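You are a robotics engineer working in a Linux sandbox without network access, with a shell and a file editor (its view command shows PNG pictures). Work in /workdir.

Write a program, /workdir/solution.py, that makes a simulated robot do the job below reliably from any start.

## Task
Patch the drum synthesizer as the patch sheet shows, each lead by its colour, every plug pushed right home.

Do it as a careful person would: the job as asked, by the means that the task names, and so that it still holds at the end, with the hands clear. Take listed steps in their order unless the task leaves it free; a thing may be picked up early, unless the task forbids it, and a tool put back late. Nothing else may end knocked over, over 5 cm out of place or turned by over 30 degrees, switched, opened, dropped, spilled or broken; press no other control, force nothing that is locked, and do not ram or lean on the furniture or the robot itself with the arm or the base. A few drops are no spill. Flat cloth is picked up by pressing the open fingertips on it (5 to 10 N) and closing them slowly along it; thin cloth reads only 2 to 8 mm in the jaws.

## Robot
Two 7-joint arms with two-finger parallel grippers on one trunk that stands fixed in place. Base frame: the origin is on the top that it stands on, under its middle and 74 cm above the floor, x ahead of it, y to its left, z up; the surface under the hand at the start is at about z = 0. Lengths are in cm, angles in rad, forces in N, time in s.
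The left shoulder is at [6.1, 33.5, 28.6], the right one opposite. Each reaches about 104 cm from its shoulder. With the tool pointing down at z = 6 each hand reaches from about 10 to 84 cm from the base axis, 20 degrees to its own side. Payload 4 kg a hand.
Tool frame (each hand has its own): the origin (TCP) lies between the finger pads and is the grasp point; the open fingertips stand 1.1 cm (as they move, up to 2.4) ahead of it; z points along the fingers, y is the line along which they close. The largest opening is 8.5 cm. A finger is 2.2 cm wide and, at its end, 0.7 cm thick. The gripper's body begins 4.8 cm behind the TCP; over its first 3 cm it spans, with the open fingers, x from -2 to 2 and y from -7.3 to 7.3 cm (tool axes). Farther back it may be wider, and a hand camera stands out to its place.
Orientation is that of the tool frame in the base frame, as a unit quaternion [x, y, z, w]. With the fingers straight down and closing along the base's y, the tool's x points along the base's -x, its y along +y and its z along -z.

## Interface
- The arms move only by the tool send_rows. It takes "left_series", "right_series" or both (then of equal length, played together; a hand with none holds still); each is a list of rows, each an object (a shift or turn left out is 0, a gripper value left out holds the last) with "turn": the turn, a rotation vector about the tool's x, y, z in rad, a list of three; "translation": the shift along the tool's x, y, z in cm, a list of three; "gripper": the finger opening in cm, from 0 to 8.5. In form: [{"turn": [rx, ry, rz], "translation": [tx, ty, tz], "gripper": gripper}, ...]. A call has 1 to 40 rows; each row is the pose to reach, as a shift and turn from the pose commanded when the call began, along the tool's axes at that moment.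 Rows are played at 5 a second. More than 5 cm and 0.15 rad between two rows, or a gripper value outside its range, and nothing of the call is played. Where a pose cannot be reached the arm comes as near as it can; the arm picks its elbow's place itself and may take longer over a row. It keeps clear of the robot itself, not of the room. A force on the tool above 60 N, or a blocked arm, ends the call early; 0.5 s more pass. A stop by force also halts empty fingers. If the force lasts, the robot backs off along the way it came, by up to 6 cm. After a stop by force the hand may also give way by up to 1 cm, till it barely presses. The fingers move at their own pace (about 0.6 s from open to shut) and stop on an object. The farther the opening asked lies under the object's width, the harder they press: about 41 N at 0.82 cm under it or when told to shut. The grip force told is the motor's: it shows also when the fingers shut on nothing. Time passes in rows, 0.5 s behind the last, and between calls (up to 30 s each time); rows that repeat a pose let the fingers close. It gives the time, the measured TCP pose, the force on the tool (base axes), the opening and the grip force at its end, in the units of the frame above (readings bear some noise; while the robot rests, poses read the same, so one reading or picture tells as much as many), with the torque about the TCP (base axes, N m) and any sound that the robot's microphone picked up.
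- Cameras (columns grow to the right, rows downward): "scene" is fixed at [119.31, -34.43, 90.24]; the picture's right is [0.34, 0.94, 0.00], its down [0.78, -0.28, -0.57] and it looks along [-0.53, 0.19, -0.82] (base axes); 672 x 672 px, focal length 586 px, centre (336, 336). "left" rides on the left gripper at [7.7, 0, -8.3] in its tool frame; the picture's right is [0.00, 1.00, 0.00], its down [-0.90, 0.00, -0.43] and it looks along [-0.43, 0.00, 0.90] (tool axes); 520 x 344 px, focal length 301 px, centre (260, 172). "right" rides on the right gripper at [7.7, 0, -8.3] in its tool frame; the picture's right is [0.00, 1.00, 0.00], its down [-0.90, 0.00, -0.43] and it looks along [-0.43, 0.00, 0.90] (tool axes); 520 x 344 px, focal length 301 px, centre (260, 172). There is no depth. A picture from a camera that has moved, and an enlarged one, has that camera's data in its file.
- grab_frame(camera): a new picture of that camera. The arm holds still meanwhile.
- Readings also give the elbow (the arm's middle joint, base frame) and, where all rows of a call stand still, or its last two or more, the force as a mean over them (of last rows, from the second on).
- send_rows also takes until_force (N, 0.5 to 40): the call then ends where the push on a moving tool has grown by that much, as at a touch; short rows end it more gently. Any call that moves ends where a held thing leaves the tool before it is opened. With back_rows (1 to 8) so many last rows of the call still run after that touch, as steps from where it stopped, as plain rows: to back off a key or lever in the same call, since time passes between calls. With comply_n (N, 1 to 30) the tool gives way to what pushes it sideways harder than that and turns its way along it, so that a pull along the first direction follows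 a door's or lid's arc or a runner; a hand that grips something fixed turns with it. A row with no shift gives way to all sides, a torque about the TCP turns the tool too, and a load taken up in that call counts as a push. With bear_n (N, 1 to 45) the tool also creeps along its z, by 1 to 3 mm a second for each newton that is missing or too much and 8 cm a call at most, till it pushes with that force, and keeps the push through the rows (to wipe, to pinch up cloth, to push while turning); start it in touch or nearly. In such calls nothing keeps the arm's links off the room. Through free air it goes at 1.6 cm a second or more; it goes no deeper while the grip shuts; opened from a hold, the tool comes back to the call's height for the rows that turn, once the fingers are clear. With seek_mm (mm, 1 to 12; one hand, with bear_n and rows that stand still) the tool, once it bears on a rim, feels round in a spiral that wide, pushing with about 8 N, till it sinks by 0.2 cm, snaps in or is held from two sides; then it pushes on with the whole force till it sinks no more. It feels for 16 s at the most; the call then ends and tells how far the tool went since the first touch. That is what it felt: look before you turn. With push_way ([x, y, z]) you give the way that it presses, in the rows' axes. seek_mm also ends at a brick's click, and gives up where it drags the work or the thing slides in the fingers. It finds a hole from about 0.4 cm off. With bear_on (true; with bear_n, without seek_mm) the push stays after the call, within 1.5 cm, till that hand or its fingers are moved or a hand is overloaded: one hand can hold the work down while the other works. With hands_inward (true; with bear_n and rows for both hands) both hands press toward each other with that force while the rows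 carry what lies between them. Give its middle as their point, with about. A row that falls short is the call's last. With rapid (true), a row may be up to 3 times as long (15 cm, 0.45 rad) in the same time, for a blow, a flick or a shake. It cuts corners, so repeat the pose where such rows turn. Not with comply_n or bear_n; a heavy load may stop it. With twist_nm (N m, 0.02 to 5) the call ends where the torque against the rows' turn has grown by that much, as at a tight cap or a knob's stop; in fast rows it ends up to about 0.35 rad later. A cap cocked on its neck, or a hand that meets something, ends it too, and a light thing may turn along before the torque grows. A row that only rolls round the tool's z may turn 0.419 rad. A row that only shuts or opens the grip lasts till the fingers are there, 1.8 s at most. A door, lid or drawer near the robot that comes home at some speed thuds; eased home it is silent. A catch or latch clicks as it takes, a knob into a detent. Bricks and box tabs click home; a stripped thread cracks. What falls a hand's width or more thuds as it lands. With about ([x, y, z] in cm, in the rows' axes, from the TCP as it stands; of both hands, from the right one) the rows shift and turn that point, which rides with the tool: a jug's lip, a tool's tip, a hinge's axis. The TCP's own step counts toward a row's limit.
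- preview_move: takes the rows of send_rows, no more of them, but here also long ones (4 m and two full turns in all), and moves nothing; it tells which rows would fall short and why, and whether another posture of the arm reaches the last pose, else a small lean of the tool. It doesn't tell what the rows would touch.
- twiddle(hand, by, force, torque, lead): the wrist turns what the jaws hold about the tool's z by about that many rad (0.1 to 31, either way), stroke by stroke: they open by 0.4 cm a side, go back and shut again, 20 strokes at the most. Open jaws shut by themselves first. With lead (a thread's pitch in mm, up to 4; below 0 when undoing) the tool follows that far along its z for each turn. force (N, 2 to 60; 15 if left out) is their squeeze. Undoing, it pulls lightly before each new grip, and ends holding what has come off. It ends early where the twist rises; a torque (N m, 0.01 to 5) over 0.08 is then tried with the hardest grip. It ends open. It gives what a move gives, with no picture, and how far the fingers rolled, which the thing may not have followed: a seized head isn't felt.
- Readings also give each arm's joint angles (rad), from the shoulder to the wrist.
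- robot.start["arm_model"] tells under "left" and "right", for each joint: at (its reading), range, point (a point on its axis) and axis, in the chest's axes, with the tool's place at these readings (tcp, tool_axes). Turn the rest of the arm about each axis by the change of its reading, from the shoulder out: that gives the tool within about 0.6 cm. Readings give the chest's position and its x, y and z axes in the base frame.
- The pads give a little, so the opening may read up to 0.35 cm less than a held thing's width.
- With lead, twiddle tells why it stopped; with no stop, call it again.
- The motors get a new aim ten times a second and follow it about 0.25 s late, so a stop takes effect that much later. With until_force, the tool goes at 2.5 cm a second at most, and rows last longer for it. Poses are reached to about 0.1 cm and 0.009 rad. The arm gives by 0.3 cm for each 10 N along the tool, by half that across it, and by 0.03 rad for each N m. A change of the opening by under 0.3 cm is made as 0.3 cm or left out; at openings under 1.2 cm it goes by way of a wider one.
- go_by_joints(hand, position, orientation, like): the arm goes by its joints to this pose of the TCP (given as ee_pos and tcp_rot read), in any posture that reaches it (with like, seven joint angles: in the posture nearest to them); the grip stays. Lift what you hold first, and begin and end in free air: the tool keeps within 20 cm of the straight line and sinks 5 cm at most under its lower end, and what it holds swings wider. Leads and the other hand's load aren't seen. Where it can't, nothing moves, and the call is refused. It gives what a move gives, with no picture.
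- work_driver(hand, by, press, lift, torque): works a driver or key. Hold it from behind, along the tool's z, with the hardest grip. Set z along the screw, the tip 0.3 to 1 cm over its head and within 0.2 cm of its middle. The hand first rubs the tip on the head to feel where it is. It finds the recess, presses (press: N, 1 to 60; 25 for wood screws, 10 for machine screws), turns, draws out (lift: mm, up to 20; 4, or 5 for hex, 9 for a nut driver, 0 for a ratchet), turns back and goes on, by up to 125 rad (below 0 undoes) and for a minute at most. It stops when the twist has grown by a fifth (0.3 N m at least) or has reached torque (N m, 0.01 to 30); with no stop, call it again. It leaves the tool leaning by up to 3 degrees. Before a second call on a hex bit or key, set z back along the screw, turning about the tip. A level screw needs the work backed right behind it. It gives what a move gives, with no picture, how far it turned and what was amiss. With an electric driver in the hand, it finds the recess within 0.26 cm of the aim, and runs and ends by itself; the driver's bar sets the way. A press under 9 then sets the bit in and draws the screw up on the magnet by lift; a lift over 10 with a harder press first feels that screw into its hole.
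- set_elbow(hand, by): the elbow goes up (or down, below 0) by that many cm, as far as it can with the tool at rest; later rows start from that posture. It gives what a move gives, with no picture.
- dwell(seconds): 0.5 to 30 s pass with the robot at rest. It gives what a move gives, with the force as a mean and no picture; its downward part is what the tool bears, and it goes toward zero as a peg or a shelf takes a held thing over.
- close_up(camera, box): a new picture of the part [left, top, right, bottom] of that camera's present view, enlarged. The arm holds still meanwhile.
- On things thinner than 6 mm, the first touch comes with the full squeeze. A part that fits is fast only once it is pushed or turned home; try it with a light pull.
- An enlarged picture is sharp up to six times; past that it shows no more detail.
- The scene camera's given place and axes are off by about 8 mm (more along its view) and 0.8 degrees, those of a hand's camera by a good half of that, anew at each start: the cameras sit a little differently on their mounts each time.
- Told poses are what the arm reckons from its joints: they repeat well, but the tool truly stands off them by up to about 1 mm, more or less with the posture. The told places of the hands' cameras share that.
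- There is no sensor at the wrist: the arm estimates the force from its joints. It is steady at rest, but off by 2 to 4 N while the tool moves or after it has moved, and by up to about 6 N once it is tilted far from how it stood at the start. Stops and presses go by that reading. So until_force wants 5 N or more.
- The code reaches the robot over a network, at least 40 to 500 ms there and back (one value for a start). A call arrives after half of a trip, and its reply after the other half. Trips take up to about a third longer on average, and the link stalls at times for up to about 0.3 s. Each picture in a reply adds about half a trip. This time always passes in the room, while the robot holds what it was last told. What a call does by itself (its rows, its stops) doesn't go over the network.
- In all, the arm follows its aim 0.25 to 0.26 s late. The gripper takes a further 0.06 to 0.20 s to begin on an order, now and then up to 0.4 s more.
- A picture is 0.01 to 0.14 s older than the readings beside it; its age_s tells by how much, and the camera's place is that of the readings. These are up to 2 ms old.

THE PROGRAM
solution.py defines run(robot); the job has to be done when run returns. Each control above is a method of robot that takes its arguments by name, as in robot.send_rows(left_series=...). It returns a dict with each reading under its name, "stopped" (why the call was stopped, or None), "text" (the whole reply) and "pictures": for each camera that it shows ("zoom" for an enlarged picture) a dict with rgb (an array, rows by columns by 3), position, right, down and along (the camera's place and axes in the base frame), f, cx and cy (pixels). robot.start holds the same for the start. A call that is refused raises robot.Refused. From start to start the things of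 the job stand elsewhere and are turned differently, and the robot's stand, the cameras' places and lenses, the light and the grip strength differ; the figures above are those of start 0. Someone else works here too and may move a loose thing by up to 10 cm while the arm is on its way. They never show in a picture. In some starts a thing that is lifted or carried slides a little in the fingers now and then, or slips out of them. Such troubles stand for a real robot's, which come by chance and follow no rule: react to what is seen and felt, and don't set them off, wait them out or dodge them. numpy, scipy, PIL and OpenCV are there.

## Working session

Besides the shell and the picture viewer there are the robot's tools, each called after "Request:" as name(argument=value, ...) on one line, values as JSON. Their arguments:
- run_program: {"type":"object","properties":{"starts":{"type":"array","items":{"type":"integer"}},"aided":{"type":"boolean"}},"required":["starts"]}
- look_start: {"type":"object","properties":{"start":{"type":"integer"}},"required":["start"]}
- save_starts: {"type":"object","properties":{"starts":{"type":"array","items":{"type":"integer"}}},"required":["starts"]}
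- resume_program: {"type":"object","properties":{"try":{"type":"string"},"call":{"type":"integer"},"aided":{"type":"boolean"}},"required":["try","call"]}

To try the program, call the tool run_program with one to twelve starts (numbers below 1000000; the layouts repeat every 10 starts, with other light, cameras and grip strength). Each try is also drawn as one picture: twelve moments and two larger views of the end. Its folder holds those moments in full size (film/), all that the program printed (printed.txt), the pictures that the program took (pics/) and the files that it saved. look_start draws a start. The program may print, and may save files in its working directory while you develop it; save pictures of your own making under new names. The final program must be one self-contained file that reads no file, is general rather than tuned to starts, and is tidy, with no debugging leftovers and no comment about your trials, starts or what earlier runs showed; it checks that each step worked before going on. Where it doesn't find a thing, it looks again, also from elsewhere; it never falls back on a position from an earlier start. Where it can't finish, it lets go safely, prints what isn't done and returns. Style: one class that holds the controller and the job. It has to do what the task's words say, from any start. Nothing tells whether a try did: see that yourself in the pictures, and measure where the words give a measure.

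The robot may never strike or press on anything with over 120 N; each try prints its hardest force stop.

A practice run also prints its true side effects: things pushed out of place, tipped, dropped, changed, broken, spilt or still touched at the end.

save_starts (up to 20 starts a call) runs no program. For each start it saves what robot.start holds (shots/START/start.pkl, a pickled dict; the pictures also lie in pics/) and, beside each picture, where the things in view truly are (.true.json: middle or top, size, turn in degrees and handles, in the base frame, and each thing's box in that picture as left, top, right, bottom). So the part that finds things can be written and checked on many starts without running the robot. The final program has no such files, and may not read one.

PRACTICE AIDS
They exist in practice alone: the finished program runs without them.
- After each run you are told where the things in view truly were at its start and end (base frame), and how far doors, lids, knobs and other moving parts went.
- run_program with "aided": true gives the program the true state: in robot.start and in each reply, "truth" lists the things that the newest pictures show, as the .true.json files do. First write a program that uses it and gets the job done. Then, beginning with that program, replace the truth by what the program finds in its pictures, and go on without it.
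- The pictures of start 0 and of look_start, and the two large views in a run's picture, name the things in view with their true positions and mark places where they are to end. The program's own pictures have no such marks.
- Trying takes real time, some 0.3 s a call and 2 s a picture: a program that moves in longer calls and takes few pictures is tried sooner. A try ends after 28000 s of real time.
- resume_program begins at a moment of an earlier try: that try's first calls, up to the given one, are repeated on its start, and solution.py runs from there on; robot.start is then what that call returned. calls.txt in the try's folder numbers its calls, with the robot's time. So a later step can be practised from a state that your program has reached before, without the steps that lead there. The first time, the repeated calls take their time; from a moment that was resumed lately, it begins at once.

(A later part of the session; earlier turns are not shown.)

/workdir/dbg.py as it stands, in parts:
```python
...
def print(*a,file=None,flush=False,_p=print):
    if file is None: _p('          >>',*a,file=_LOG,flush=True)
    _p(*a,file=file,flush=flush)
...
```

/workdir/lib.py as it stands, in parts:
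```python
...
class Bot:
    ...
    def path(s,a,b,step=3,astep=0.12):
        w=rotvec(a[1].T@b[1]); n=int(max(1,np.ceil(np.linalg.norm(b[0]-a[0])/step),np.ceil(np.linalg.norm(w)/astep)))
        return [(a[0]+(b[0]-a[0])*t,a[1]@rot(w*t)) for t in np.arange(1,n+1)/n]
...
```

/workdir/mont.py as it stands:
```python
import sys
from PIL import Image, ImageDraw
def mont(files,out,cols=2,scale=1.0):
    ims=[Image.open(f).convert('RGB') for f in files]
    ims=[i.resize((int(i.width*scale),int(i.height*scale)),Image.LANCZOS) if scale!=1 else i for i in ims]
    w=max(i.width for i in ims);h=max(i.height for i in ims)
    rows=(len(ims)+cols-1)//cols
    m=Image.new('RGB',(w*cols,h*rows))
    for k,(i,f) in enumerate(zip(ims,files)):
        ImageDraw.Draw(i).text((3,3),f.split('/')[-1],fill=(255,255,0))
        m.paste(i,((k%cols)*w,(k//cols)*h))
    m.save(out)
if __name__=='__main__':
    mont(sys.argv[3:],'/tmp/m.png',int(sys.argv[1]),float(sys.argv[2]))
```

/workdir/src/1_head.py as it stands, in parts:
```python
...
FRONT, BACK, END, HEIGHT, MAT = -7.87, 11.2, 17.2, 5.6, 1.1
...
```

Request:
run_program(starts=[0,1,4,5], aided=true)

```text
start 0: the program ran to its end; ended at 566 s after 248 calls; force stops 0; side effects: none; picture: runs/016_start0/film.png
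truly, at the start (base frame, cm): red jack lead middle [68.1, -39.9, 0.3]; red jack plug middle [80.9, -32.0, 0.7], turned 134.0 degrees; red jack plug middle [78.0, -28.9, 0.7], turned 134.0 degrees; blue jack lead middle [25.0, 13.7, 1.4]; blue jack plug middle [37.0, 22.7, 1.8], turned 135.0 degrees; blue jack plug middle [34.0, 25.7, 1.8], turned 135.0 degrees; yellow jack lead middle [39.1, -0.5, 1.4]; yellow jack plug middle [51.1, 8.5, 1.8], turned 135.0 degrees; yellow jack plug middle [48.2, 11.5, 1.8], turned 135.0 degrees; white jack lead middle [75.3, -40.8, 0.8]; white jack plug middle [89.7, -37.2, 0.7], turned 112.0 degrees; white jack plug middle [88.1, -33.3, 0.7], turned 112.0 degrees; orange jack lead middle [61.2, -58.5, 0.3]; orange jack plug middle [71.3, -47.4, 0.7], turned 146.0 degrees; orange jack plug middle [67.9, -45.1, 0.7], turned 146.0 degrees; green jack lead middle [32.1, 6.6, 1.4]
truly, at the end (base frame, cm): red jack lead middle [65.8, -34.7, 4.9]; red jack plug middle [82.2, -29.3, 0.7], turned 118.0 degrees; red jack plug middle [65.6, -26.1, 7.5], turned -167.0 degrees; blue jack lead middle [25.0, 13.7, 1.4]; yellow jack lead middle [50.4, -8.2, 8.1]; yellow jack plug middle [59.3, -10.8, 7.5], turned -135.0 degrees; yellow jack plug middle [48.9, 11.8, 2.2], turned 177.0 degrees; white jack lead middle [72.2, -18.0, 5.5]; white jack plug middle [87.9, -32.8, 0.8], turned 45.0 degrees; white jack plug middle [62.9, 2.0, 1.8], turned -154.0 degrees; orange jack lead middle [62.0, -14.1, 11.1]; orange jack plug middle [53.9, -5.5, 7.5], turned 149.0 degrees; orange jack plug middle [54.8, -15.4, 7.5], turned -165.0 degrees; green jack lead middle [45.8, -11.8, 10.6]; green jack plug middle [51.3, -2.8, 7.5], turned -135.0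 degrees; green jack plug middle [52.1, -12.7, 7.5], turned -77.0 degrees
yellow lead: the fingers did not close on the barrel
red lead: another lead lies in the way

start 1: the program ran to its end; ended at 588 s after 266 calls; force stops 0; side effects: none; picture: runs/016_start1/film.png
truly, at the start (base frame, cm): red jack lead middle [84.6, 5.4, 0.4]; red jack plug middle [86.9, 20.2, 0.7], turned 179.0 degrees; red jack plug middle [82.7, 20.2, 0.7], turned 179.0 degrees; blue jack lead middle [17.9, 23.2, 1.4]; blue jack plug middle [20.1, 38.0, 1.8], turned 180.0 degrees; blue jack plug middle [15.9, 38.0, 1.8], turned 180.0 degrees; yellow jack lead middle [37.9, 23.0, 1.4]; yellow jack plug middle [40.1, 37.9, 1.8], turned 180.0 degrees; yellow jack plug middle [35.9, 37.9, 1.8], turned 180.0 degrees; white jack lead middle [96.4, -5.0, 0.3]; white jack plug middle [100.9, 9.3, 0.7], turned 171.0 degrees; white jack plug middle [96.8, 10.0, 0.7], turned 171.0 degrees; orange jack lead middle [89.7, 13.9, 0.3]; orange jack plug middle [98.7, 24.9, 0.7], turned 153.0 degrees; orange jack plug middle [96.0, 28.3, 0.7], turned 149.0 degrees; green jack lead middle [27.9, 23.1, 1.4]
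truly, at the end (base frame, cm): red jack lead middle [83.5, 5.6, 0.3]; red jack plug middle [86.0, 20.6, 0.7], turned 170.0 degrees; red jack plug middle [82.7, 20.2, 0.7], turned 179.0 degrees; blue jack lead middle [50.9, 27.0, 10.9]; blue jack plug middle [67.2, 29.8, 7.5], turned -165.0 degrees; blue jack plug middle [32.6, 35.7, 1.9], turned -119.0 degrees; yellow jack lead middle [61.5, 19.5, 9.9]; yellow jack plug middle [59.6, 29.8, 7.5], turned -134.0 degrees; white jack lead middle [96.2, -5.0, 0.3]; white jack plug middle [100.9, 9.3, 0.7], turned 171.0 degrees; white jack plug middle [97.5, 9.6, 0.7], turned 160.0 degrees; orange jack lead middle [50.9, 19.9, 14.3]; orange jack plug middle [51.9, 29.9, 7.5], turned 91.0 degrees; orange jack plug middle [59.5, 23.5, 7.5], turned 148.0 degrees; green jack lead middle [49.4, 19.6, 10.9]; green jack plug middle [48.2, 29.9, 7.5], turned -135.0 degrees
truly, parts that move: drum synthesizer decay knob turns from 0 (shut) to 270 (open) degrees: 70 at the start, 70 to 70 on the way, 70 at the end; drum synthesizer volume knob turns from 0 (shut) to 270 (open) degrees: 130 at the start, 130 to 130 on the way, 130 at the end; drum synthesizer tune knob turns from 0 (shut) to 270 (open) degrees: 160 at the start, 160 to 160 on the way, 160 at the end
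red lead: the fingers did not close on the barrel
white lead: the fingers did not close on the barrel

start 4: the program ran to its end; ended at 562 s after 331 calls; force stops 0; side effects: none; picture: runs/016_start4/film.png
truly, at the start (base frame, cm): red jack lead middle [70.8, -63.3, 0.3]; red jack plug middle [82.8, -54.3, 0.7], turned 135.0 degrees; red jack plug middle [79.8, -51.3, 0.7], turned 135.0 degrees; blue jack lead middle [37.3, -1.3, 1.4]; blue jack plug middle [49.4, 7.5, 1.8], turned 134.0 degrees; blue jack plug middle [46.5, 10.5, 1.8], turned 134.0 degrees; yellow jack lead middle [51.2, -15.7, 1.4]; yellow jack plug middle [63.4, -6.9, 1.8], turned 134.0 degrees; yellow jack plug middle [60.4, -3.9, 1.8], turned 134.0 degrees; white jack lead middle [87.8, -61.5, 0.3]; white jack plug middle [94.0, -47.6, 0.7], turned 164.0 degrees; white jack plug middle [89.8, -46.8, 0.7], turned 164.0 degrees; orange jack lead middle [84.5, -74.2, 0.4]; orange jack plug middle [91.8, -61.1, 0.7], turned 159.0 degrees; orange jack plug middle [87.9, -59.5, 0.7], turned 160.0 degrees; green jack lead middle [44.3, -8.5, 1.4]
truly, at the end (base frame, cm): red jack lead middle [59.6, -7.9, 13.7]; red jack plug middle [50.1, 1.0, 7.4], turned 170.0 degrees; red jack plug middle [64.2, -13.1, 7.1], turned -153.0 degrees; blue jack lead middle [7.9, 16.8, 1.4]; blue jack plug middle [17.5, 28.3, 1.8], turned 149.0 degrees; blue jack plug middle [14.0, 30.5, 1.8], turned 148.0 degrees; yellow jack lead middle [61.4, -8.5, 10.7]; yellow jack plug middle [53.5, -0.6, 7.3], turned -130.0 degrees; yellow jack plug middle [57.4, -9.8, 7.2], turned -98.0 degrees; white jack lead middle [63.1, -10.8, 7.2]; white jack plug middle [79.8, -22.8, 0.7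], turned -139.0 degrees; white jack plug middle [45.7, -16.3, 3.5], turned -49.0 degrees; orange jack lead middle [63.3, -10.8, 7.0]; orange jack plug middle [41.3, -6.1, 7.4], turned -107.0 degrees; orange jack plug middle [77.7, -25.3, 0.7], turned 32.0 degrees; green jack lead middle [16.4, 11.5, 1.4]
white lead: the hand met something
green lead: the arm met something
orange lead: something is under the fingers
blue lead: the arm fell short
green lead: no plug was found within reach
blue lead: no plug was found within reach
orange lead: the hand met something
green lead: no plug was found within reach
blue lead: no plug was found within reach

start 5: the program ran to its end; ended at 610 s after 290 calls; force stops 0; side effects: ps blue lead is still touched; picture: runs/016_start5/film.png
truly, at the start (base frame, cm): red jack lead middle [54.7, -50.9, 0.3]; red jack plug middle [66.8, -42.0, 0.7], turned 134.0 degrees; red jack plug middle [63.9, -39.0, 0.7], turned 134.0 degrees; blue jack lead middle [25.0, 13.7, 1.4]; blue jack plug middle [37.0, 22.7, 1.8], turned 135.0 degrees; blue jack plug middle [34.0, 25.7, 1.8], turned 135.0 degrees; yellow jack lead middle [39.1, -0.5, 1.4]; yellow jack plug middle [51.1, 8.5, 1.8], turned 135.0 degrees; yellow jack plug middle [48.2, 11.5, 1.8], turned 135.0 degrees; white jack lead middle [68.7, -60.7, 0.4]; white jack plug middle [79.6, -50.4, 0.7], turned 141.0 degrees; white jack plug middle [76.3, -47.7, 0.7], turned 141.0 degrees; orange jack lead middle [76.9, -46.0, 0.3]; orange jack plug middle [87.2, -35.1, 0.7], turned 145.0 degrees; orange jack plug middle [83.8, -32.7, 0.7], turned 145.0 degrees; green jack lead middle [32.1, 6.6, 1.4]
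truly, at the end (base frame, cm): red jack lead middle [68.7, -11.9, 5.5]; red jack plug middle [80.0, -25.0, 0.8], turned 50.0 degrees; red jack plug middle [74.0, -14.8, 1.9], turned -3.0 degrees; blue jack lead middle [53.7, -7.9, 12.7]; blue jack plug middle [64.7, -16.2, 7.5], turned -166.0 degrees; blue jack plug middle [44.6, 11.1, 1.9], turned -173.0 degrees; yellow jack lead middle [47.6, -7.3, 7.8]; yellow jack plug middle [59.3, -10.8, 7.5], turned -152.0 degrees; yellow jack plug middle [48.4, 11.5, 1.8], turned 167.0 degrees; white jack lead middle [65.3, -8.3, 5.3]; white jack plug middle [79.3, -26.7, 2.6], turned 90.0 degrees; white jack plug middle [52.7, 11.4, 1.8], turned -125.0 degrees; orange jack lead middle [62.0, -14.3, 11.0]; orange jack plug middle [54.0, -5.5, 7.5], turned -166.0 degrees; orange jack plug middle [54.8, -15.4, 7.5], turned 166.0 degrees; green jack lead middle [46.2, -12.0, 10.9]
yellow lead: the plug has moved
red lead: the plug did not snap home
white lead: the plug did not snap home
```

```bash
cd /workdir; grep -v "adjust\|route" runs/016_start4/log.txt | cut -c1-175 | head -120
```

```text
  17    32 ===== yellow []
  20    32 confirm ['[ 21.5 -12.   -4.9]@269,0 s0.99', '[ 25.8 -12.   -4.9]@270,0 s0.98', '[22.5 14.4 -4.9]@76,0 s0.55']
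  24    39 examine [ 21.3 -12.   -4.9]@270,1 s0.87 guess off 0.2 ERR [ 0.06 -0.06  0.1 ] yaw 0 pitch 1
  24    39 grasp right cost 1.2 tilt 25 skew 24 roll 0 open 3.5 q [ 0.2  0.8  0.   1.5 -0.6  0.7  1.4]
  32    50   held b64 s1.68 B[-0.14  2.43] y0.13 sc0.58 w1.34 | exp b66 s1.30 B[0.3  2.43] | true b65 s2.03 B[-0.48  2.43] TIPERR [-0.    0.17 -0.07]
  32    50 stand_up
  38    63   held b32 s1.66 B[-0.24  2.43] y0.13 sc0.66 w1.31 | exp b22 s1.68 B[-0.14  2.43] | true b33 s1.94 B[-0.49  2.43] TIPERR [ 0.03  0.19 -0.2 ]
  38    63 insert 12
  41    71   held b32 s1.66 B[-0.21  2.43] y0.08 sc0.58 w1.31 | exp b32 s1.66 B[-0.24  2.43] | true b33 s1.83 B[-0.41  2.43] TIPERR [ 0.08  0.08 -0.12]
  43    74    stop touch 6  tip -0.22 [ 3.5 -3.6  6.4] w1.31
  45    77    stop touch 6  tip 0.24 [ 3.  -3.4  6.6] w1.31
  46    85    stop stopped in row 2 (right hand): it sank and bears again, or is held from two sides; the commanded pose is now t  tip -1.54 [ 3.6 -3.7  4.8] w1.31
  47    88    stop touch 28  tip -1.77 [ 3.6 -3.7  4.6] w1.31
  48    90    heard touch 40 snap tip -3.43 [ 3.6 -3.7  2.9] w1.31
  50    94 ===== yellow [12]
  53    94 confirm ['[ 26.5 -12.2  -4.9]@305,0 s0.93', '[23.8 -8.4 -4.9]@130,0 s0.66']
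  58   104 examine [ 26.2 -12.2  -4.6]@310,-14 s0.92 guess off 0.5 ERR [0.4  0.01 0.18] yaw -24 pitch -1
  58   104 grasp right cost 0.1 tilt 16 skew 0 roll -0 open 2.4 q [ 0.3  0.8 -0.   1.3 -0.3  0.9  1.3]
  66   114   held b54 s1.40 B[0.08 2.43] y0.15 sc0.56 w1.44 | exp b60 s1.30 B[0.24 2.43] | true b61 s1.71 B[-0.13  2.43] TIPERR [-0.34  0.16  0.29]
  66   114 stand_up
  72   126   held b28 s1.56 B[-0.12  2.43] y0.13 sc0.66 w1.34 | exp b24 s1.40 B[0.08 2.43] | true b29 s1.92 B[-0.42  2.43] TIPERR [ 0.05  0.18 -0.28]
  72   126 insert 2
  75   134   held b22 s1.31 B[0.15 2.43] y0.10 sc0.56 w1.31 | exp b28 s1.56 B[-0.12  2.43] | true b27 s1.87 B[-0.34  2.43] TIPERR [-0.16  0.05 -0.32]
  77   138    stop touch 6  tip -0.45 [-5.   2.9  6.2] w1.31
  78   139    stop touch 10  tip 0.03 [-5.   2.9  6.2] w1.31
  79   141    stop touch 6  tip -0.01 [-5.   2.9  6.2] w1.31
  80   155    stop stopped in row 2 (right hand): it sank and bears again, or is held from two sides; the commanded pose is now t  tip -1.37 [-4.3  2.6  4.8] w1.31
  81   158    stop touch 28 snap tip -2.41 [-4.4  2.6  3.7] w1.31
  83   161 ===== red [2, 12]
  85   161 confirm ['[-22.2   7.2  -6.1]@271,0 s1.00', '[-26.5   7.1  -6.1]@270,0 s1.00']
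  90   168 examine [-21.9   7.2  -6.1]@271,-2 s0.99 guess off 0.3 ERR [ 0.09 -0.05 -0.03] yaw 1 pitch -2
  90   168 grasp right cost 1.7 tilt 34 skew -6 roll -8 open 2.4 q [-0.5  1.3  0.   0.4 -0.6  1.4  1.4]
  98   178   held b52 s1.24 B[-0.    2.43] y0.10 sc0.61 w1.34 | exp b53 s1.50 B[-0.23  2.43] | true b55 s1.59 B[-0.31  2.43] TIPERR [-0.09  0.11 -0.03]
  98   178 stand_up
 105   192   held b23 s1.41 B[-0.27  2.43] y0.15 sc0.61 w1.31 | exp b22 s1.24 B[-0.    2.43] | true b24 s1.65 B[-0.46  2.43] TIPERR [ 0.04  0.08 -0.2 ]
 105   192 insert 0
 110   203   held b23 s1.40 B[-0.24  2.43] y0.06 sc0.58 w1.31 | exp b23 s1.41 B[-0.27  2.43] | true b24 s1.60 B[-0.4   2.43] TIPERR [ 0.03 -0.01 -0.15]
 112   206    stop touch 6  tip 0.01 [-12.3   2.7   6.6] w1.31
 113   212    stop stopped in row 2 (right hand): it sank and bears again, or is held from two sides; the commanded pose is now t  tip -1.96 [-12.    2.6   4.5] w1.31
 114   214    heard touch 28 snap tip -2.98 [-12.    2.5   3.5] w1.31
 116   218 ===== red [0, 2, 12]
 119   218 confirm ['[-27.1   4.3  -6.1]@226,0 s1.00']
 124   227 examine [-26.9   4.3  -6.1]@225,-5 s0.99 guess off 0.3 ERR [ 0.08 -0.05 -0.07] yaw 5 pitch -1
 124   227 grasp right cost 0.2 tilt 25 skew 0 roll 0 open 2.4 q [-0.3  1.1 -0.   0.8 -0.2  0.8  0.4]
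 132   237   held b61 s1.07 B[0.45 2.43] y0.10 sc0.57 w1.34 | exp b60 s1.30 B[0.24 2.43] | true b61 s1.20 B[0.25 2.43] TIPERR [ 0.07  0.14 -0.05]
 132   237 stand_up
 138   250   held b23 s1.03 B[0.28 2.43] y0.14 sc0.59 w1.31 | exp b30 s1.07 B[0.45 2.43] | true b24 s1.37 B[-0.04  2.43] TIPERR [ 0.08  0.1  -0.27]
 138   250 insert 13
 143   258   held b23 s1.12 B[0.17 2.43] y0.08 sc0.52 w1.31 | exp b23 s1.03 B[0.28 2.43] | true b24 s1.33 B[-0.01  2.43] TIPERR [ 0.06  0.06 -0.18]
 145   262    stop touch 6  tip -1.02 [ 6.5 -3.7  5.4] w1.31
 146   265    heard touch 28 snap tip -2.94 [ 6.6 -3.7  3.5] w1.31
 148   269 ===== white [0, 2, 12, 13]
 152   269 confirm ['[-26.1  -3.3  -6.1]@301,0 s1.00', '[-29.2  -5.4  -6.1]@298,0 s1.00', '[ 5.2 -1.5  0.7]@343,0 s0.79']
 155   276    stop stopped in row 6 (right hand): the arm was blocked; the commanded pose is now the measured one   [-24.8   2.    8.2] w2.50
          >> white lead: the hand met something
 155   276 recover
 156   279    stop stopped in row 7 (right hand): the arm was blocked; the commanded pose is now the measured one   [-24.1   2.   10.4] w2.50
 156   279 ===== green [0, 2, 12, 13]
 158   279 confirm ['[ 31.6 -12.   -4.9]@270,0 s1.00', '[ 35.8 -12.   -4.9]@269,0 s1.00']
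 159   282    stop stopped (right hand): the arm was blocked; the commanded pose is now the measured one   [ -4.3 -14.2   9. ] w2.43
          >> green lead: the arm met something
 159   282 recover
 160   285 ===== orange [0, 2, 12, 13]
 162   285 confirm ['[-33.5   7.2  -6.1]@295,0 s0.95', '[-37.3   5.5  -6.1]@294,0 s0.90', '[-39.2   9.6  -6.1]@120,0 s0.65']
 167   292 examine [-33.3   7.2  -6.1]@295,-2 s0.93 guess off 0.2 ERR [ 0.08 -0.17 -0.02] yaw -0 pitch -2
 167   292 grasp right cost 3.8 tilt 42 skew -48 roll -0 open 5.5 q [-0.5  1.3  0.3  0.5 -1.   1.   1.3]
 172   302    stop touch 7   [-33.4   8.6  -2.2] w5.76
          >> orange lead: something is under the fingers
 172   302 recover
 173   305    stop stopped in row 13 (right hand): the arm was blocked; the commanded pose is now the measured one   [-32.9   8.3  11.5] w5.60
 173   305 ===== blue [0, 2, 12, 13]
 175   305 confirm ['[ 41.7 -12.   -4.9]@270,0 s1.00', '[ 45.9 -12.   -4.9]@270,0 s1.00']
          >> blue lead: the arm fell short
 180   316 recover
 181   317 ===== white [0, 2, 12, 13]
 185   317 confirm ['[-28.4  -2.   -6.1]@290,0 s1.00', '[-29.   -5.6  -6.1]@299,0 s1.00', '[50.8  4.9 -6.1]@190,0 s0.87']
 189   325 examine [-28.   -1.9  -6.1]@291,-3 s1.00 guess off 0.4 ERR [ 0.06  0.01 -0.03] yaw -0 pitch -3
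 189   325 grasp right cost 2.5 tilt 41 skew -36 roll 0 open 4.3 q [-0.3  1.3  0.5  0.5 -1.2  1.1  1.3]
 197   338   held b6 s2.21 B[0.02 2.43] y0.06 sc0.40 w1.34 | exp b46 s1.30 B[-0.14  2.43] | true b46 s1.69 B[-0.22  2.43] TIPERR [-2.58  0.06  1.91]
 197   338 lay_down
 201   349 ===== orange [0, 2, 12, 13]
 205   349 confirm ['[-39.    3.6  -6.1]@284,0 s0.65']
 209   355 examine [-38.7   3.7  -6.1]@283,-1 s0.81 guess off 0.4 ERR [ 0.09 -0.07 -0.02] yaw -1 pitch -1
 209   355 grasp right cost 4.2 tilt 50 skew -48 roll 0 open 5.5 q [-0.5  1.4  0.   0.5 -0.8  0.7  1.1]
 217   367   held b39 s2.29 B[-0.37  2.43] y0.14 sc0.57 w1.34 | exp b39 s1.30 B[-0.24  2.43] | true b40 s2.47 B[-0.56  2.43] TIPERR [ 0.01  0.05 -0.08]
 217   367 lay_down
 220   376    stop touch 7  tip 0.95 [33.4 -8.3  2.8] w1.34
 222   379 ===== green [0, 2, 12, 13]
 223   379 confirm []
 225   383 confirm []
          >> green lead: no plug was found within reach
 239   405 recover
 240   406 ===== blue [0, 2, 12, 13]
 241   406 confirm []
 243   411 confirm []
          >> blue lead: no plug was found within reach
 257   438 recover
 258   439 ===== orange [0, 2, 12, 13]
 262   439 confirm ['[-10.1  -7.5   0.7]@175,0 s0.98', '[39.6 -7.  -4.9]@2,0 s0.80', '[35.1 -7.1 -4.9]@177,0 s0.65']
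 266   446 examine [-10.4  -6.   -6.2]@173,-11 s0.51 guess off 7.1 ERR [ 0.32  0.07 -0.11] yaw 12 pitch -2
 269   456    stop stopped in row 4 (right hand): the arm was blocked; the commanded pose is now the measured one   [32.7 -6.9  6.9] w2.75
          >> orange lead: the hand met something
 269   456 recover
 270   457    stop stopped in row 3 (right hand): the held thing left the tool; the commanded pose is now the measured one   [32.8 -6.4 11.4] w2.30
 270   457 ===== white [0, 2, 12, 13]
 274   457 confirm ['[-32.5 -15.4  -6.1]@247,0 s1.00', '[-40.4  -8.1  -6.1]@249,0 s1.00', '[40.7 -2.6 -4.9]@89,0 s0.87']
 278   464 examine [-32.1 -15.4  -6.1]@250,-1 s1.00 guess off 0.4 ERR [0.1  0.01 0.03] yaw 1 pitch -1
 278   464 grasp right cost 1.3 tilt 56 skew -12 roll -0 open 2.9 q [-0.2  1.4  0.3  0.5 -1.2  0.5  1.1]
 286   476   held b-11 s3.40 B[-0.71  2.43] y0.15 sc0.40 w1.31 | exp b33 s1.30 B[-0.3   2.43] | true b29 s1.29 B[-0.45  2.43] TIPERR [-3.53  0.15  2.54]
 286   476 lay_down
 291   489    stop touch 7  tip -3.72 [26.8  3.2  3.2] w1.31
 293   492 ===== green [0, 2, 12, 13]
 294   492 confirm []
 298   504 confirm []
          >> green lead: no plug was found within reach
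 312   530 recover
 313   530 ===== blue [0, 2, 12, 13]
 314   530 confirm []
 316   536 confirm []
          >> blue lead: no plug was found within reach
```

View /workdir/runs/016_start4/film.png

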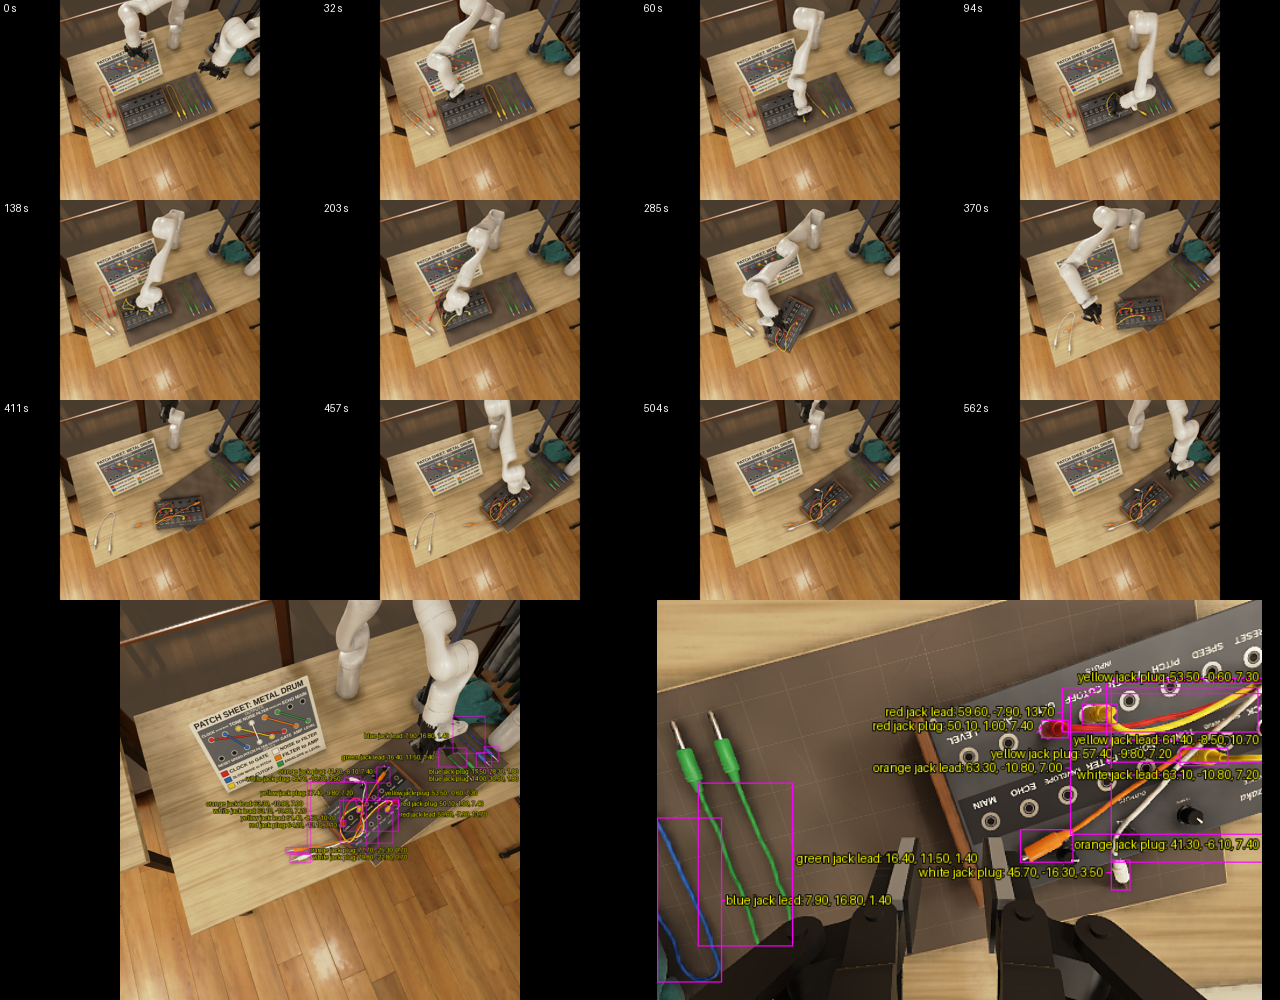

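```bash
cd /workdir; ls runs/016_start4/film; ls runs/016_start4/pics | grep png | awk -F_ '$1>=139 && $1<=163' | tr '\n' ' '; sed -n 145,158p runs/016_start4/calls.txt | cut -c1-200; cd runs/016_start4/pics; python3 /workdir/mont.py 3 0.8 $(ls *.png | awk -F_ '$1>=142 && $1<=159')
```

```text
00_0s.png
01_32s.png
02_60s.png
03_94s.png
04_138s.png
05_203s.png
06_285s.png
07_370s.png
08_411s.png
09_457s.png
10_504s.png
11_562s.png
143_scene.png 144_zoom.png 145_zoom.png 148_right.png 150_right.png 154_right.png 159_zoom.png 145 266.7 s send_rows
146 268.6 s send_rows
147 268.7 s grab_frame
148 269.3 s close_up
149 269.6 s close_up
150 270.0 s close_up
151 273.5 s go_by_joints
152 273.6 s grab_frame
153 275.9 s send_rows
154 279.1 s send_rows
155 279.2 s grab_frame
156 279.8 s close_up
157 282.0 s go_by_joints
158 284.6 s send_rows
```

View /tmp/m.png

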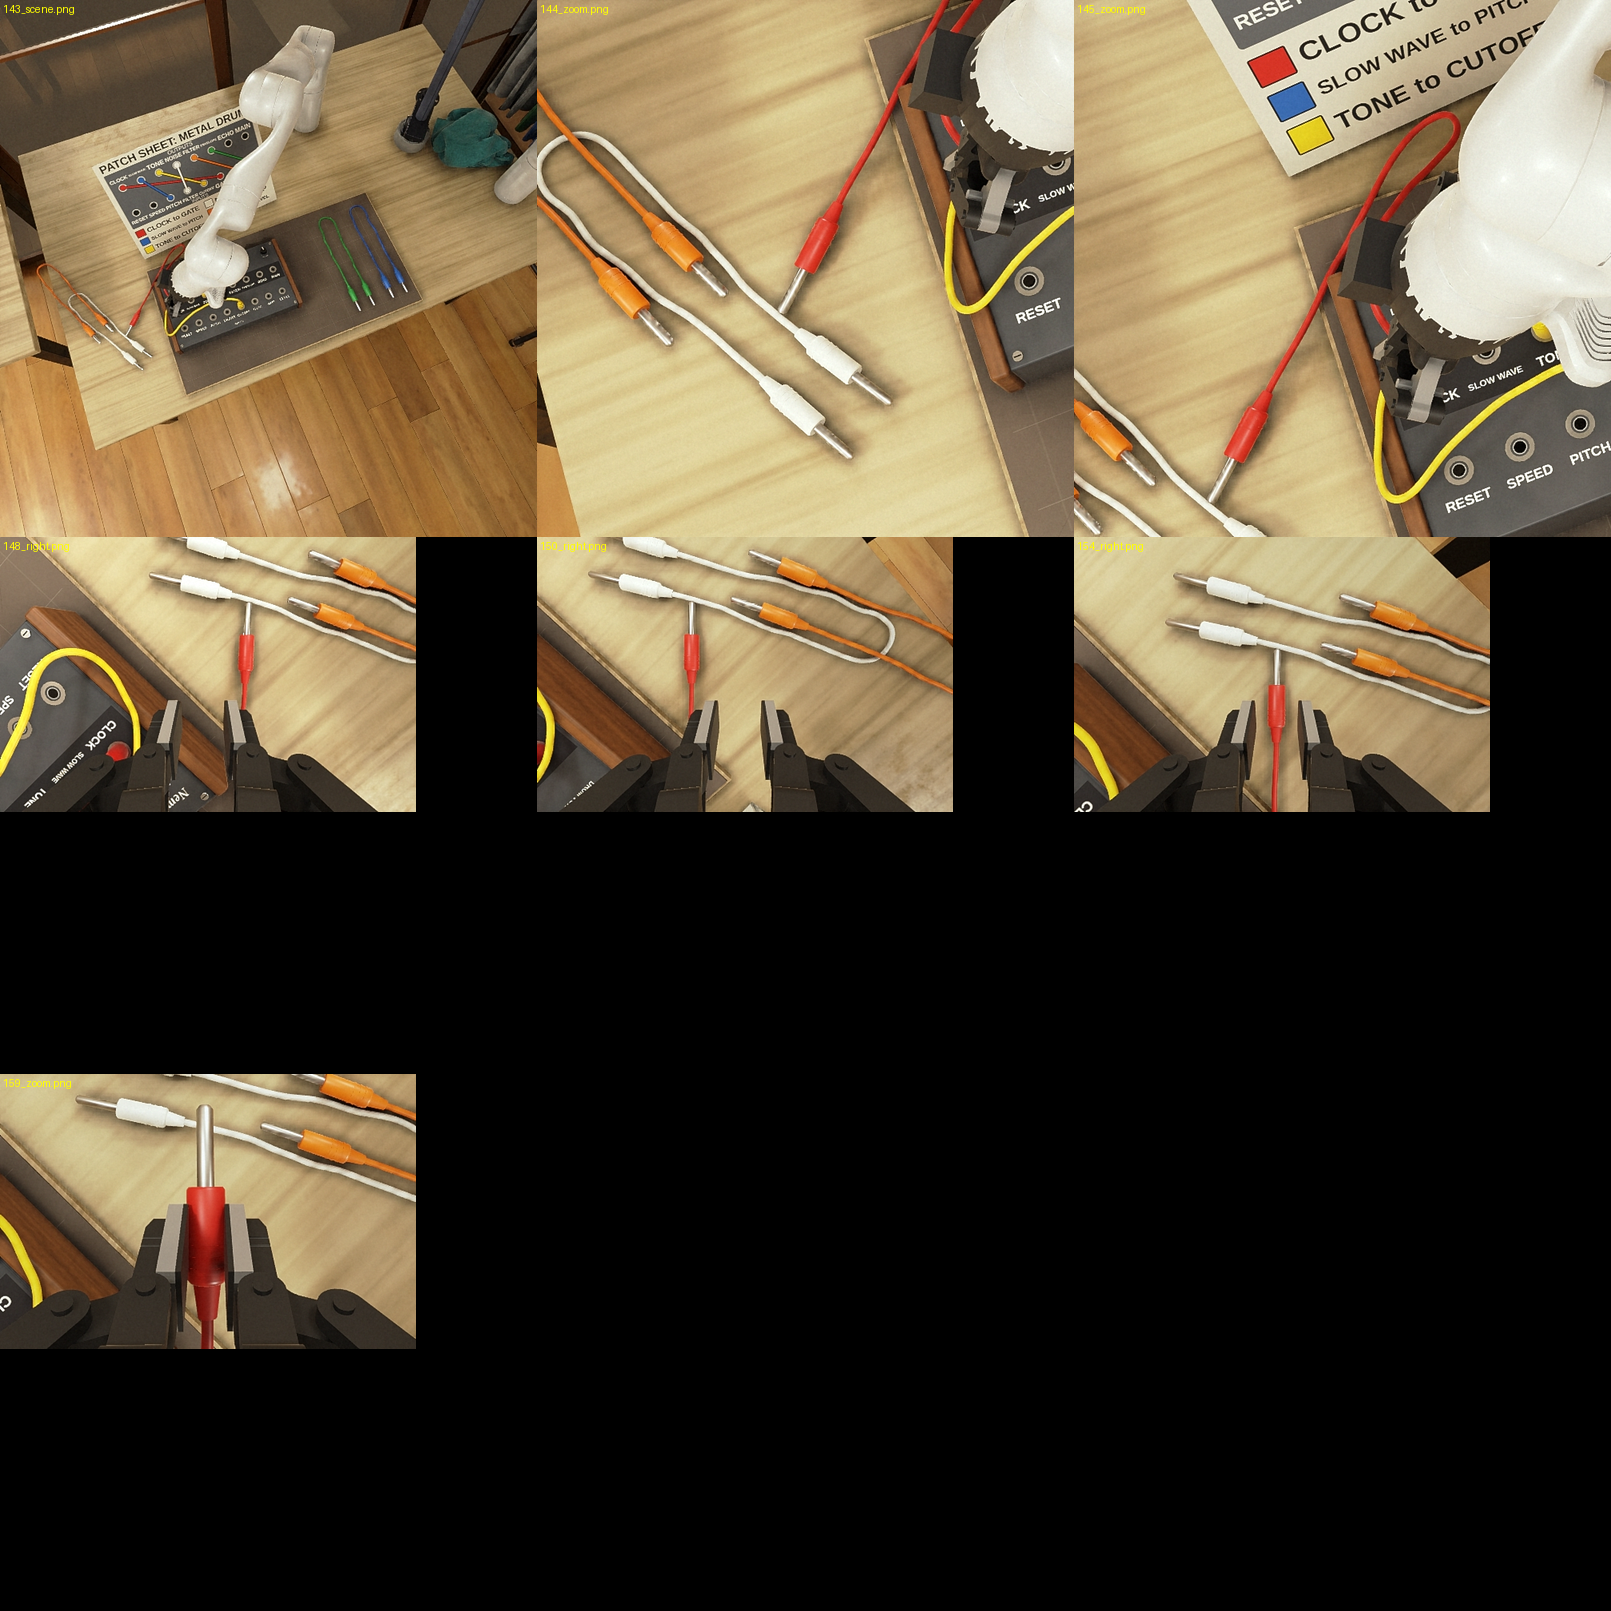

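```bash
cd /workdir; cat > pics.py <<'E'
import sys,glob,json,os
run,a,b=sys.argv[1],float(sys.argv[2]),float(sys.argv[3])
calls=[l.split() for l in open(f'/workdir/runs/{run}/calls.txt') if l[:1].isdigit() or l[:1]==' ']
T=[float(c[1]) for c in calls if c[3] in('grab_frame','close_up')]
F=[f for f in sorted(glob.glob(f'/workdir/runs/{run}/pics/*.png'),key=lambda f:int(os.path.basename(f).split('_')[0])) if not os.path.basename(f).startswith('000_')]
print(' '.join(f for f,t in zip(F,T) if a<=t<=b and (len(sys.argv)<5 or any(k in f for k in sys.argv[4:]))))
E
python3 pics.py 016_start4 256 280 | tr ' ' '\n' | xargs -n1 basename | tr '\n' ' '; python3 mont.py 4 0.62 $(python3 pics.py 016_start4 256 280)  runs/016_start4/film/06_285s.png
```

```text
172_zoom.png 178_scene.png 179_zoom.png 180_zoom.png 181_zoom.png 183_right.png 186_scene.png 187_zoom.png 
```

View /tmp/m.png

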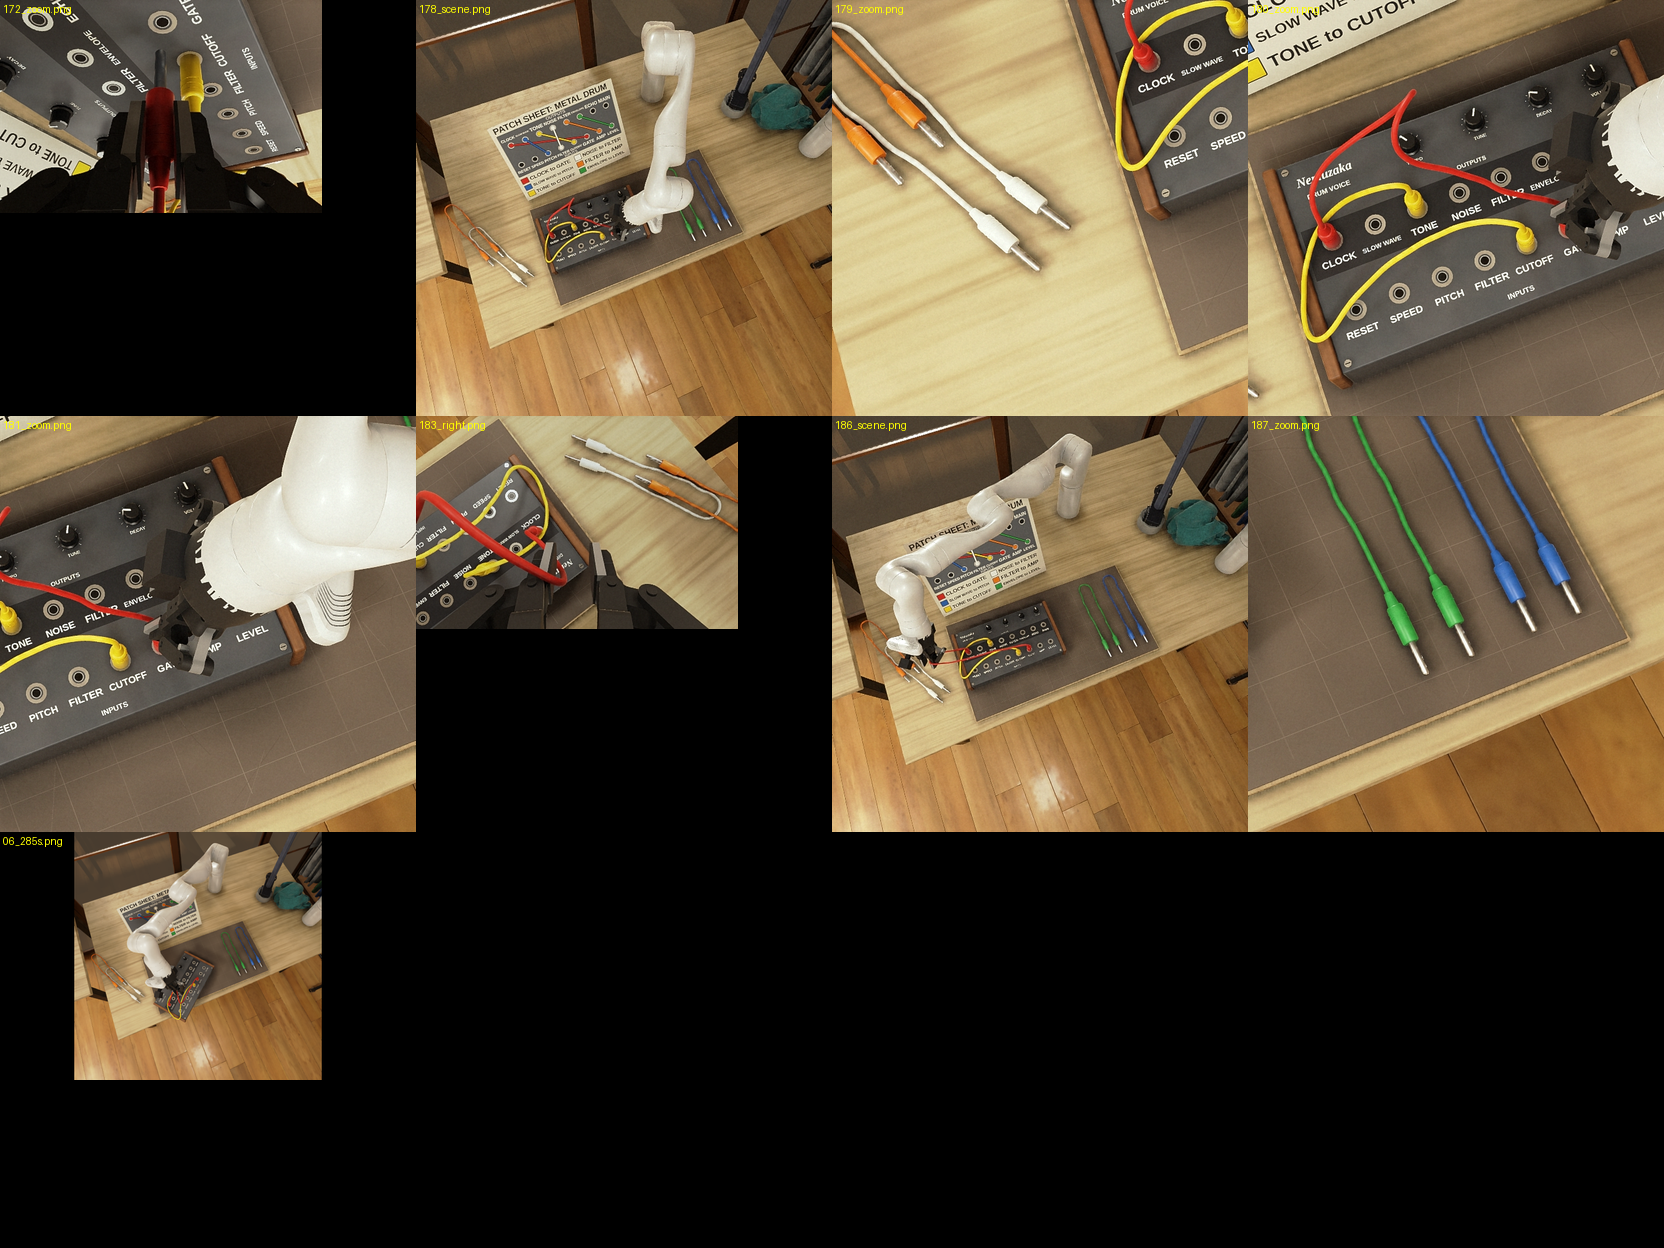

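```bash
cd /workdir
cat > show.sh <<'E'
#!/bin/sh
grep -v "adjust\|route\|stand_up\|recover" /workdir/runs/$1/log.txt | sed -e 's/ 2\.43\]/]/g; s/  */ /g; s/stopped in row [0-9]* ([a-z]* hand): //; s/; the commanded pose is now.*  *tip/ tip/; s/; the commanded pose is now the measured one//; s/it sank and bears again, or is held from two sides/SANK/; s/| exp [^|]*//; s/ q \[.*//; s/\[ /[/g; s/ \]/]/g' | cut -d' ' -f3- | cut -c1-${2:-150}
E
chmod +x show.sh; ./show.sh 016_start5 | head -90
```

```text
36 ===== yellow []
36 confirm ['[21.4 -12.1 -4.9]@270,0 s0.99', '[25.6 -12. -4.9]@270,0 s0.99']
46 examine [21.4 -11.8 -4.8]@270,2 s0.87 guess off 0.2 ERR [0.03 0.01 0.05] yaw -0 pitch 2
46 grasp right cost 1.4 tilt 26 skew 24 roll 0 open 3.5
61 held b65 s1.78 B[-0.36] y0.06 sc0.59 w1.35 | true b64 s1.96 B[-0.46] TIPERR [-0.02 0.06 -0.15]
76 held b20 s1.80 B[-0.49] y0.03 sc0.61 w1.33 | true b21 s1.94 B[-0.67] TIPERR [0.05 -0. -0.1]
76 insert 12
85 held b20 s1.77 B[-0.47] y-0.05 sc0.49 w1.33 | true b18 s1.96 B[-0.53] TIPERR [0.17 -0.07 -0.25]
89 stop touch 6 tip 0.05 [3.2 -3.6 6.9] w1.33
95 stop SANK tip -2.84 [3.4 -3.6 4.] w1.33
98 ===== yellow [12]
98 confirm ['[16. 16.5 -4.9]@50,0 s0.57', '[10. 11.4 0.7]@115,0 s0.55']
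108 examine: none; guess [16. 16.5 -4.9]@50,0 s0.57
124 examine [11.2 9.9 0.7]@26,0 s0.52 guess off 2.0 ERR [-15.77 -2.68 0.65] yaw 40 pitch 90
124 grasp right cost 4.3 tilt 30 skew -31 roll 8 open 4.3
yellow lead: the plug has moved
139 ===== red [12]
139 confirm ['[-21.6 12.9 -6.]@269,0 s1.00', '[-25.8 13. -6.]@270,0 s1.00']
147 examine [-21.3 12.6 -6.]@270,-0 s0.99 guess off 0.4 ERR [0.04 -0.05 -0.03] yaw 1 pitch -0
147 grasp right cost 0.7 tilt 24 skew 0 roll -0 open 2.4
160 held b67 s1.49 B[-0.09] y0.09 sc0.62 w1.33 | true b66 s1.51 B[0.07] TIPERR [-0.16 0.09 -0.06]
178 held b23 s1.50 B[-0.15] y0.09 sc0.63 w1.33 | true b23 s1.71 B[-0.22] TIPERR [-0.03 0.08 -0.19]
178 insert 0
198 held b4 s4.22 B[-0.17] y-0.13 sc0.32 w1.33 | true b23 s1.61 B[-0.17] TIPERR [-1.22 -0.1 2.94]
red lead: the plug did not snap home
211 lay_down
227 ===== orange [12]
227 confirm ['[-31. -5.9 -6.]@284,0 s1.00', '[-35.3 -6.8 -6.]@279,0 s1.00', '[-55.8 8.4 -6.]@354,0 s0.63']
243 examine [-30.7 -5.9 -6.]@284,-2 s0.85 guess off 0.3 ERR [0.06 -0.08 -0.03] yaw -0 pitch -2
243 grasp right cost 0.2 tilt 35 skew 0 roll 0 open 2.4
256 held b52 s1.18 B[0.08] y0.06 sc0.63 w1.33 | true b55 s1.48 B[-0.1] TIPERR [-0.21 0.03 0.02]
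271 held b14 s1.41 B[-0.24] y0.01 sc0.66 w1.33 | true b15 s1.50 B[-0.35] TIPERR [0.07 0.01 -0.09]
271 insert 4
278 held b16 s2.11 B[-0.2] y0.02 sc0.41 w1.33 | true b19 s1.55 B[-0.31] TIPERR [0.03 -0. 0.61]
286 heard touch 28 snap tip -3.58 [2.4 2.3 3.8] w1.33
290 ===== orange [4, 12]
290 confirm ['[-31.2 -7.2 -6.]@214,0 s0.82', '[-55.8 8.4 -6.]@354,0 s0.65']
301 examine [-30.8 -7.1 -5.9]@215,2 s0.88 guess off 0.4 ERR [0. -0.05 0.12] yaw -0 pitch 2
301 grasp right cost 2.7 tilt 20 skew -3 roll -8 open 2.4
314 held b74 s1.38 B[0.13] y0.00 sc0.54 w1.33 | true b70 s1.43 B[0.12] TIPERR [0.07 -0.04 -0.35]
329 held b21 s1.44 B[-0.11] y0.06 sc0.63 w1.33 | true b21 s1.68 B[-0.27] TIPERR [0.06 0.04 -0.22]
329 insert 14
337 held b20 s1.38 B[-0.07] y-0.02 sc0.49 w1.33 | true b20 s1.57 B[-0.21] TIPERR [0.11 -0.07 -0.2]
342 stop touch 6 tip -0.88 [10.4 -3.7 5.7] w1.33
345 heard touch 28 snap tip -2.79 [10.5 -3.8 3.8] w1.33
349 ===== white [4, 12, 14]
349 confirm ['[-22.5 -10.4 -6.]@261,0 s1.00', '[-49.1 7.5 -6.]@82,0 s0.85', '[42.7 20.4 -6.]@26,0 s0.83']
363 examine [-22.4 -10.4 -6.]@262,-6 s0.99 guess off 0.1 ERR [-0.01 0.06 -0.06] yaw 9 pitch -1
363 grasp right cost 0.7 tilt 24 skew 8 roll -8 open 2.9
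376 held b53 s0.86 B[0.77] y0.02 sc0.50 w1.35 | true b60 s1.44 B[0.19] TIPERR [-0.16 0.03 0.07]
392 held b49 s0.98 B[0.56] y0.08 sc0.69 w1.33 | true b45 s1.46 B[0.11] TIPERR [0.33 0.04 -0.57]
392 insert 11
402 held b7 s3.38 B[0.92] y-0.03 sc0.26 w1.33 | true b45 s1.47 B[0.14] TIPERR [-1.61 -0.1 3.19]
white lead: the plug did not snap home
416 lay_down
430 ===== green [4, 12, 14]
430 confirm ['[31.5 -12. -4.9]@270,0 s1.00']
439 examine [31.4 -11.8 -4.7]@270,3 s0.99 guess off 0.3 
439 grasp right cost 0.3 tilt 27 skew 0 roll 0 open 2.4
452 held b67 s1.13 B[0.35] y0.06 sc0.52 w1.33 
467 held b11 s1.21 B[0.12] y0.04 sc0.51 w1.33 
467 insert 15
475 held b18 s1.45 B[-0.14] y-0.02 sc0.41 w1.33 
480 stop touch 6 tip -1.05 [14.2 -3.7 5.7] w1.33
484 stop touch 28 snap tip -2.87 [14.2 -3.7 3.8] w1.33
488 ===== green [4, 12, 14, 15]
488 confirm ['[30.4 -8.6 -4.9]@308,0 s1.00', '[25.7 6.3 -4.9]@43,0 s0.57']
495 examine [30.3 -8.2 -4.8]@321,-10 s0.98 guess off 0.4 
495 grasp right cost 0.1 tilt 20 skew 0 roll -0 open 2.4
508 held b61 s1.25 B[0.27] y0.05 sc0.44 w1.35 
523 held b15 s1.43 B[-0.06] y-0.02 sc0.51 w1.33 
523 insert 5
530 held b18 s1.59 B[-0.2] y-0.03 sc0.33 w1.33 
536 stop touch 6 tip -0.96 [6.4 2.6 5.9] w1.33
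539 stop touch 28 snap tip -2.88 [6.4 2.5 4.] w1.33
543 ===== blue [4, 5, 12, 14, 15]
543 confirm ['[41.6 -12.1 -4.9]@270,0 s1.00', '[45.8 -12.1 -4.9]@271,0 s1.00']
553 examine [41.4 -11.8 -4.8]@270,3 s0.99 guess off 0.3 ERR [-0.01 -0.06 0.12] yaw -0 pitch 3
553 grasp right cost 0.4 tilt 33 skew 0 roll 0 open 2.4
571 held b59 s1.34 B[0.23] y0.01 sc0.56 w1.33 | true b57 s1.56 B[-0.02] TIPERR [0.16 -0.03 -0.28]
588 held b24 s1.59 B[-0.11] y0.05 sc0.55 w1.33 | true b25 s1.75 B[-0.25] TIPERR [-0. -0.02 -0.11]
588 insert 10
597 held b25 s1.61 B[-0.24] y-0.00 sc0.47 w1.33 | true b25 s1.70 B[-0.28] TIPERR [-0. 0.05 -0.08]
602 stop touch 6 tip -1.09 [-4.6 -3.8 5.6] w1.33
606 heard touch 28 snap tip -2.90 [-4.6 -3.9 3.8] w1.33
610 END 6 {'red': 1, 'orange': 0, 'yellow': 1, 'green': 0, 'blue': 0, 'white': 1} cpu 26
```

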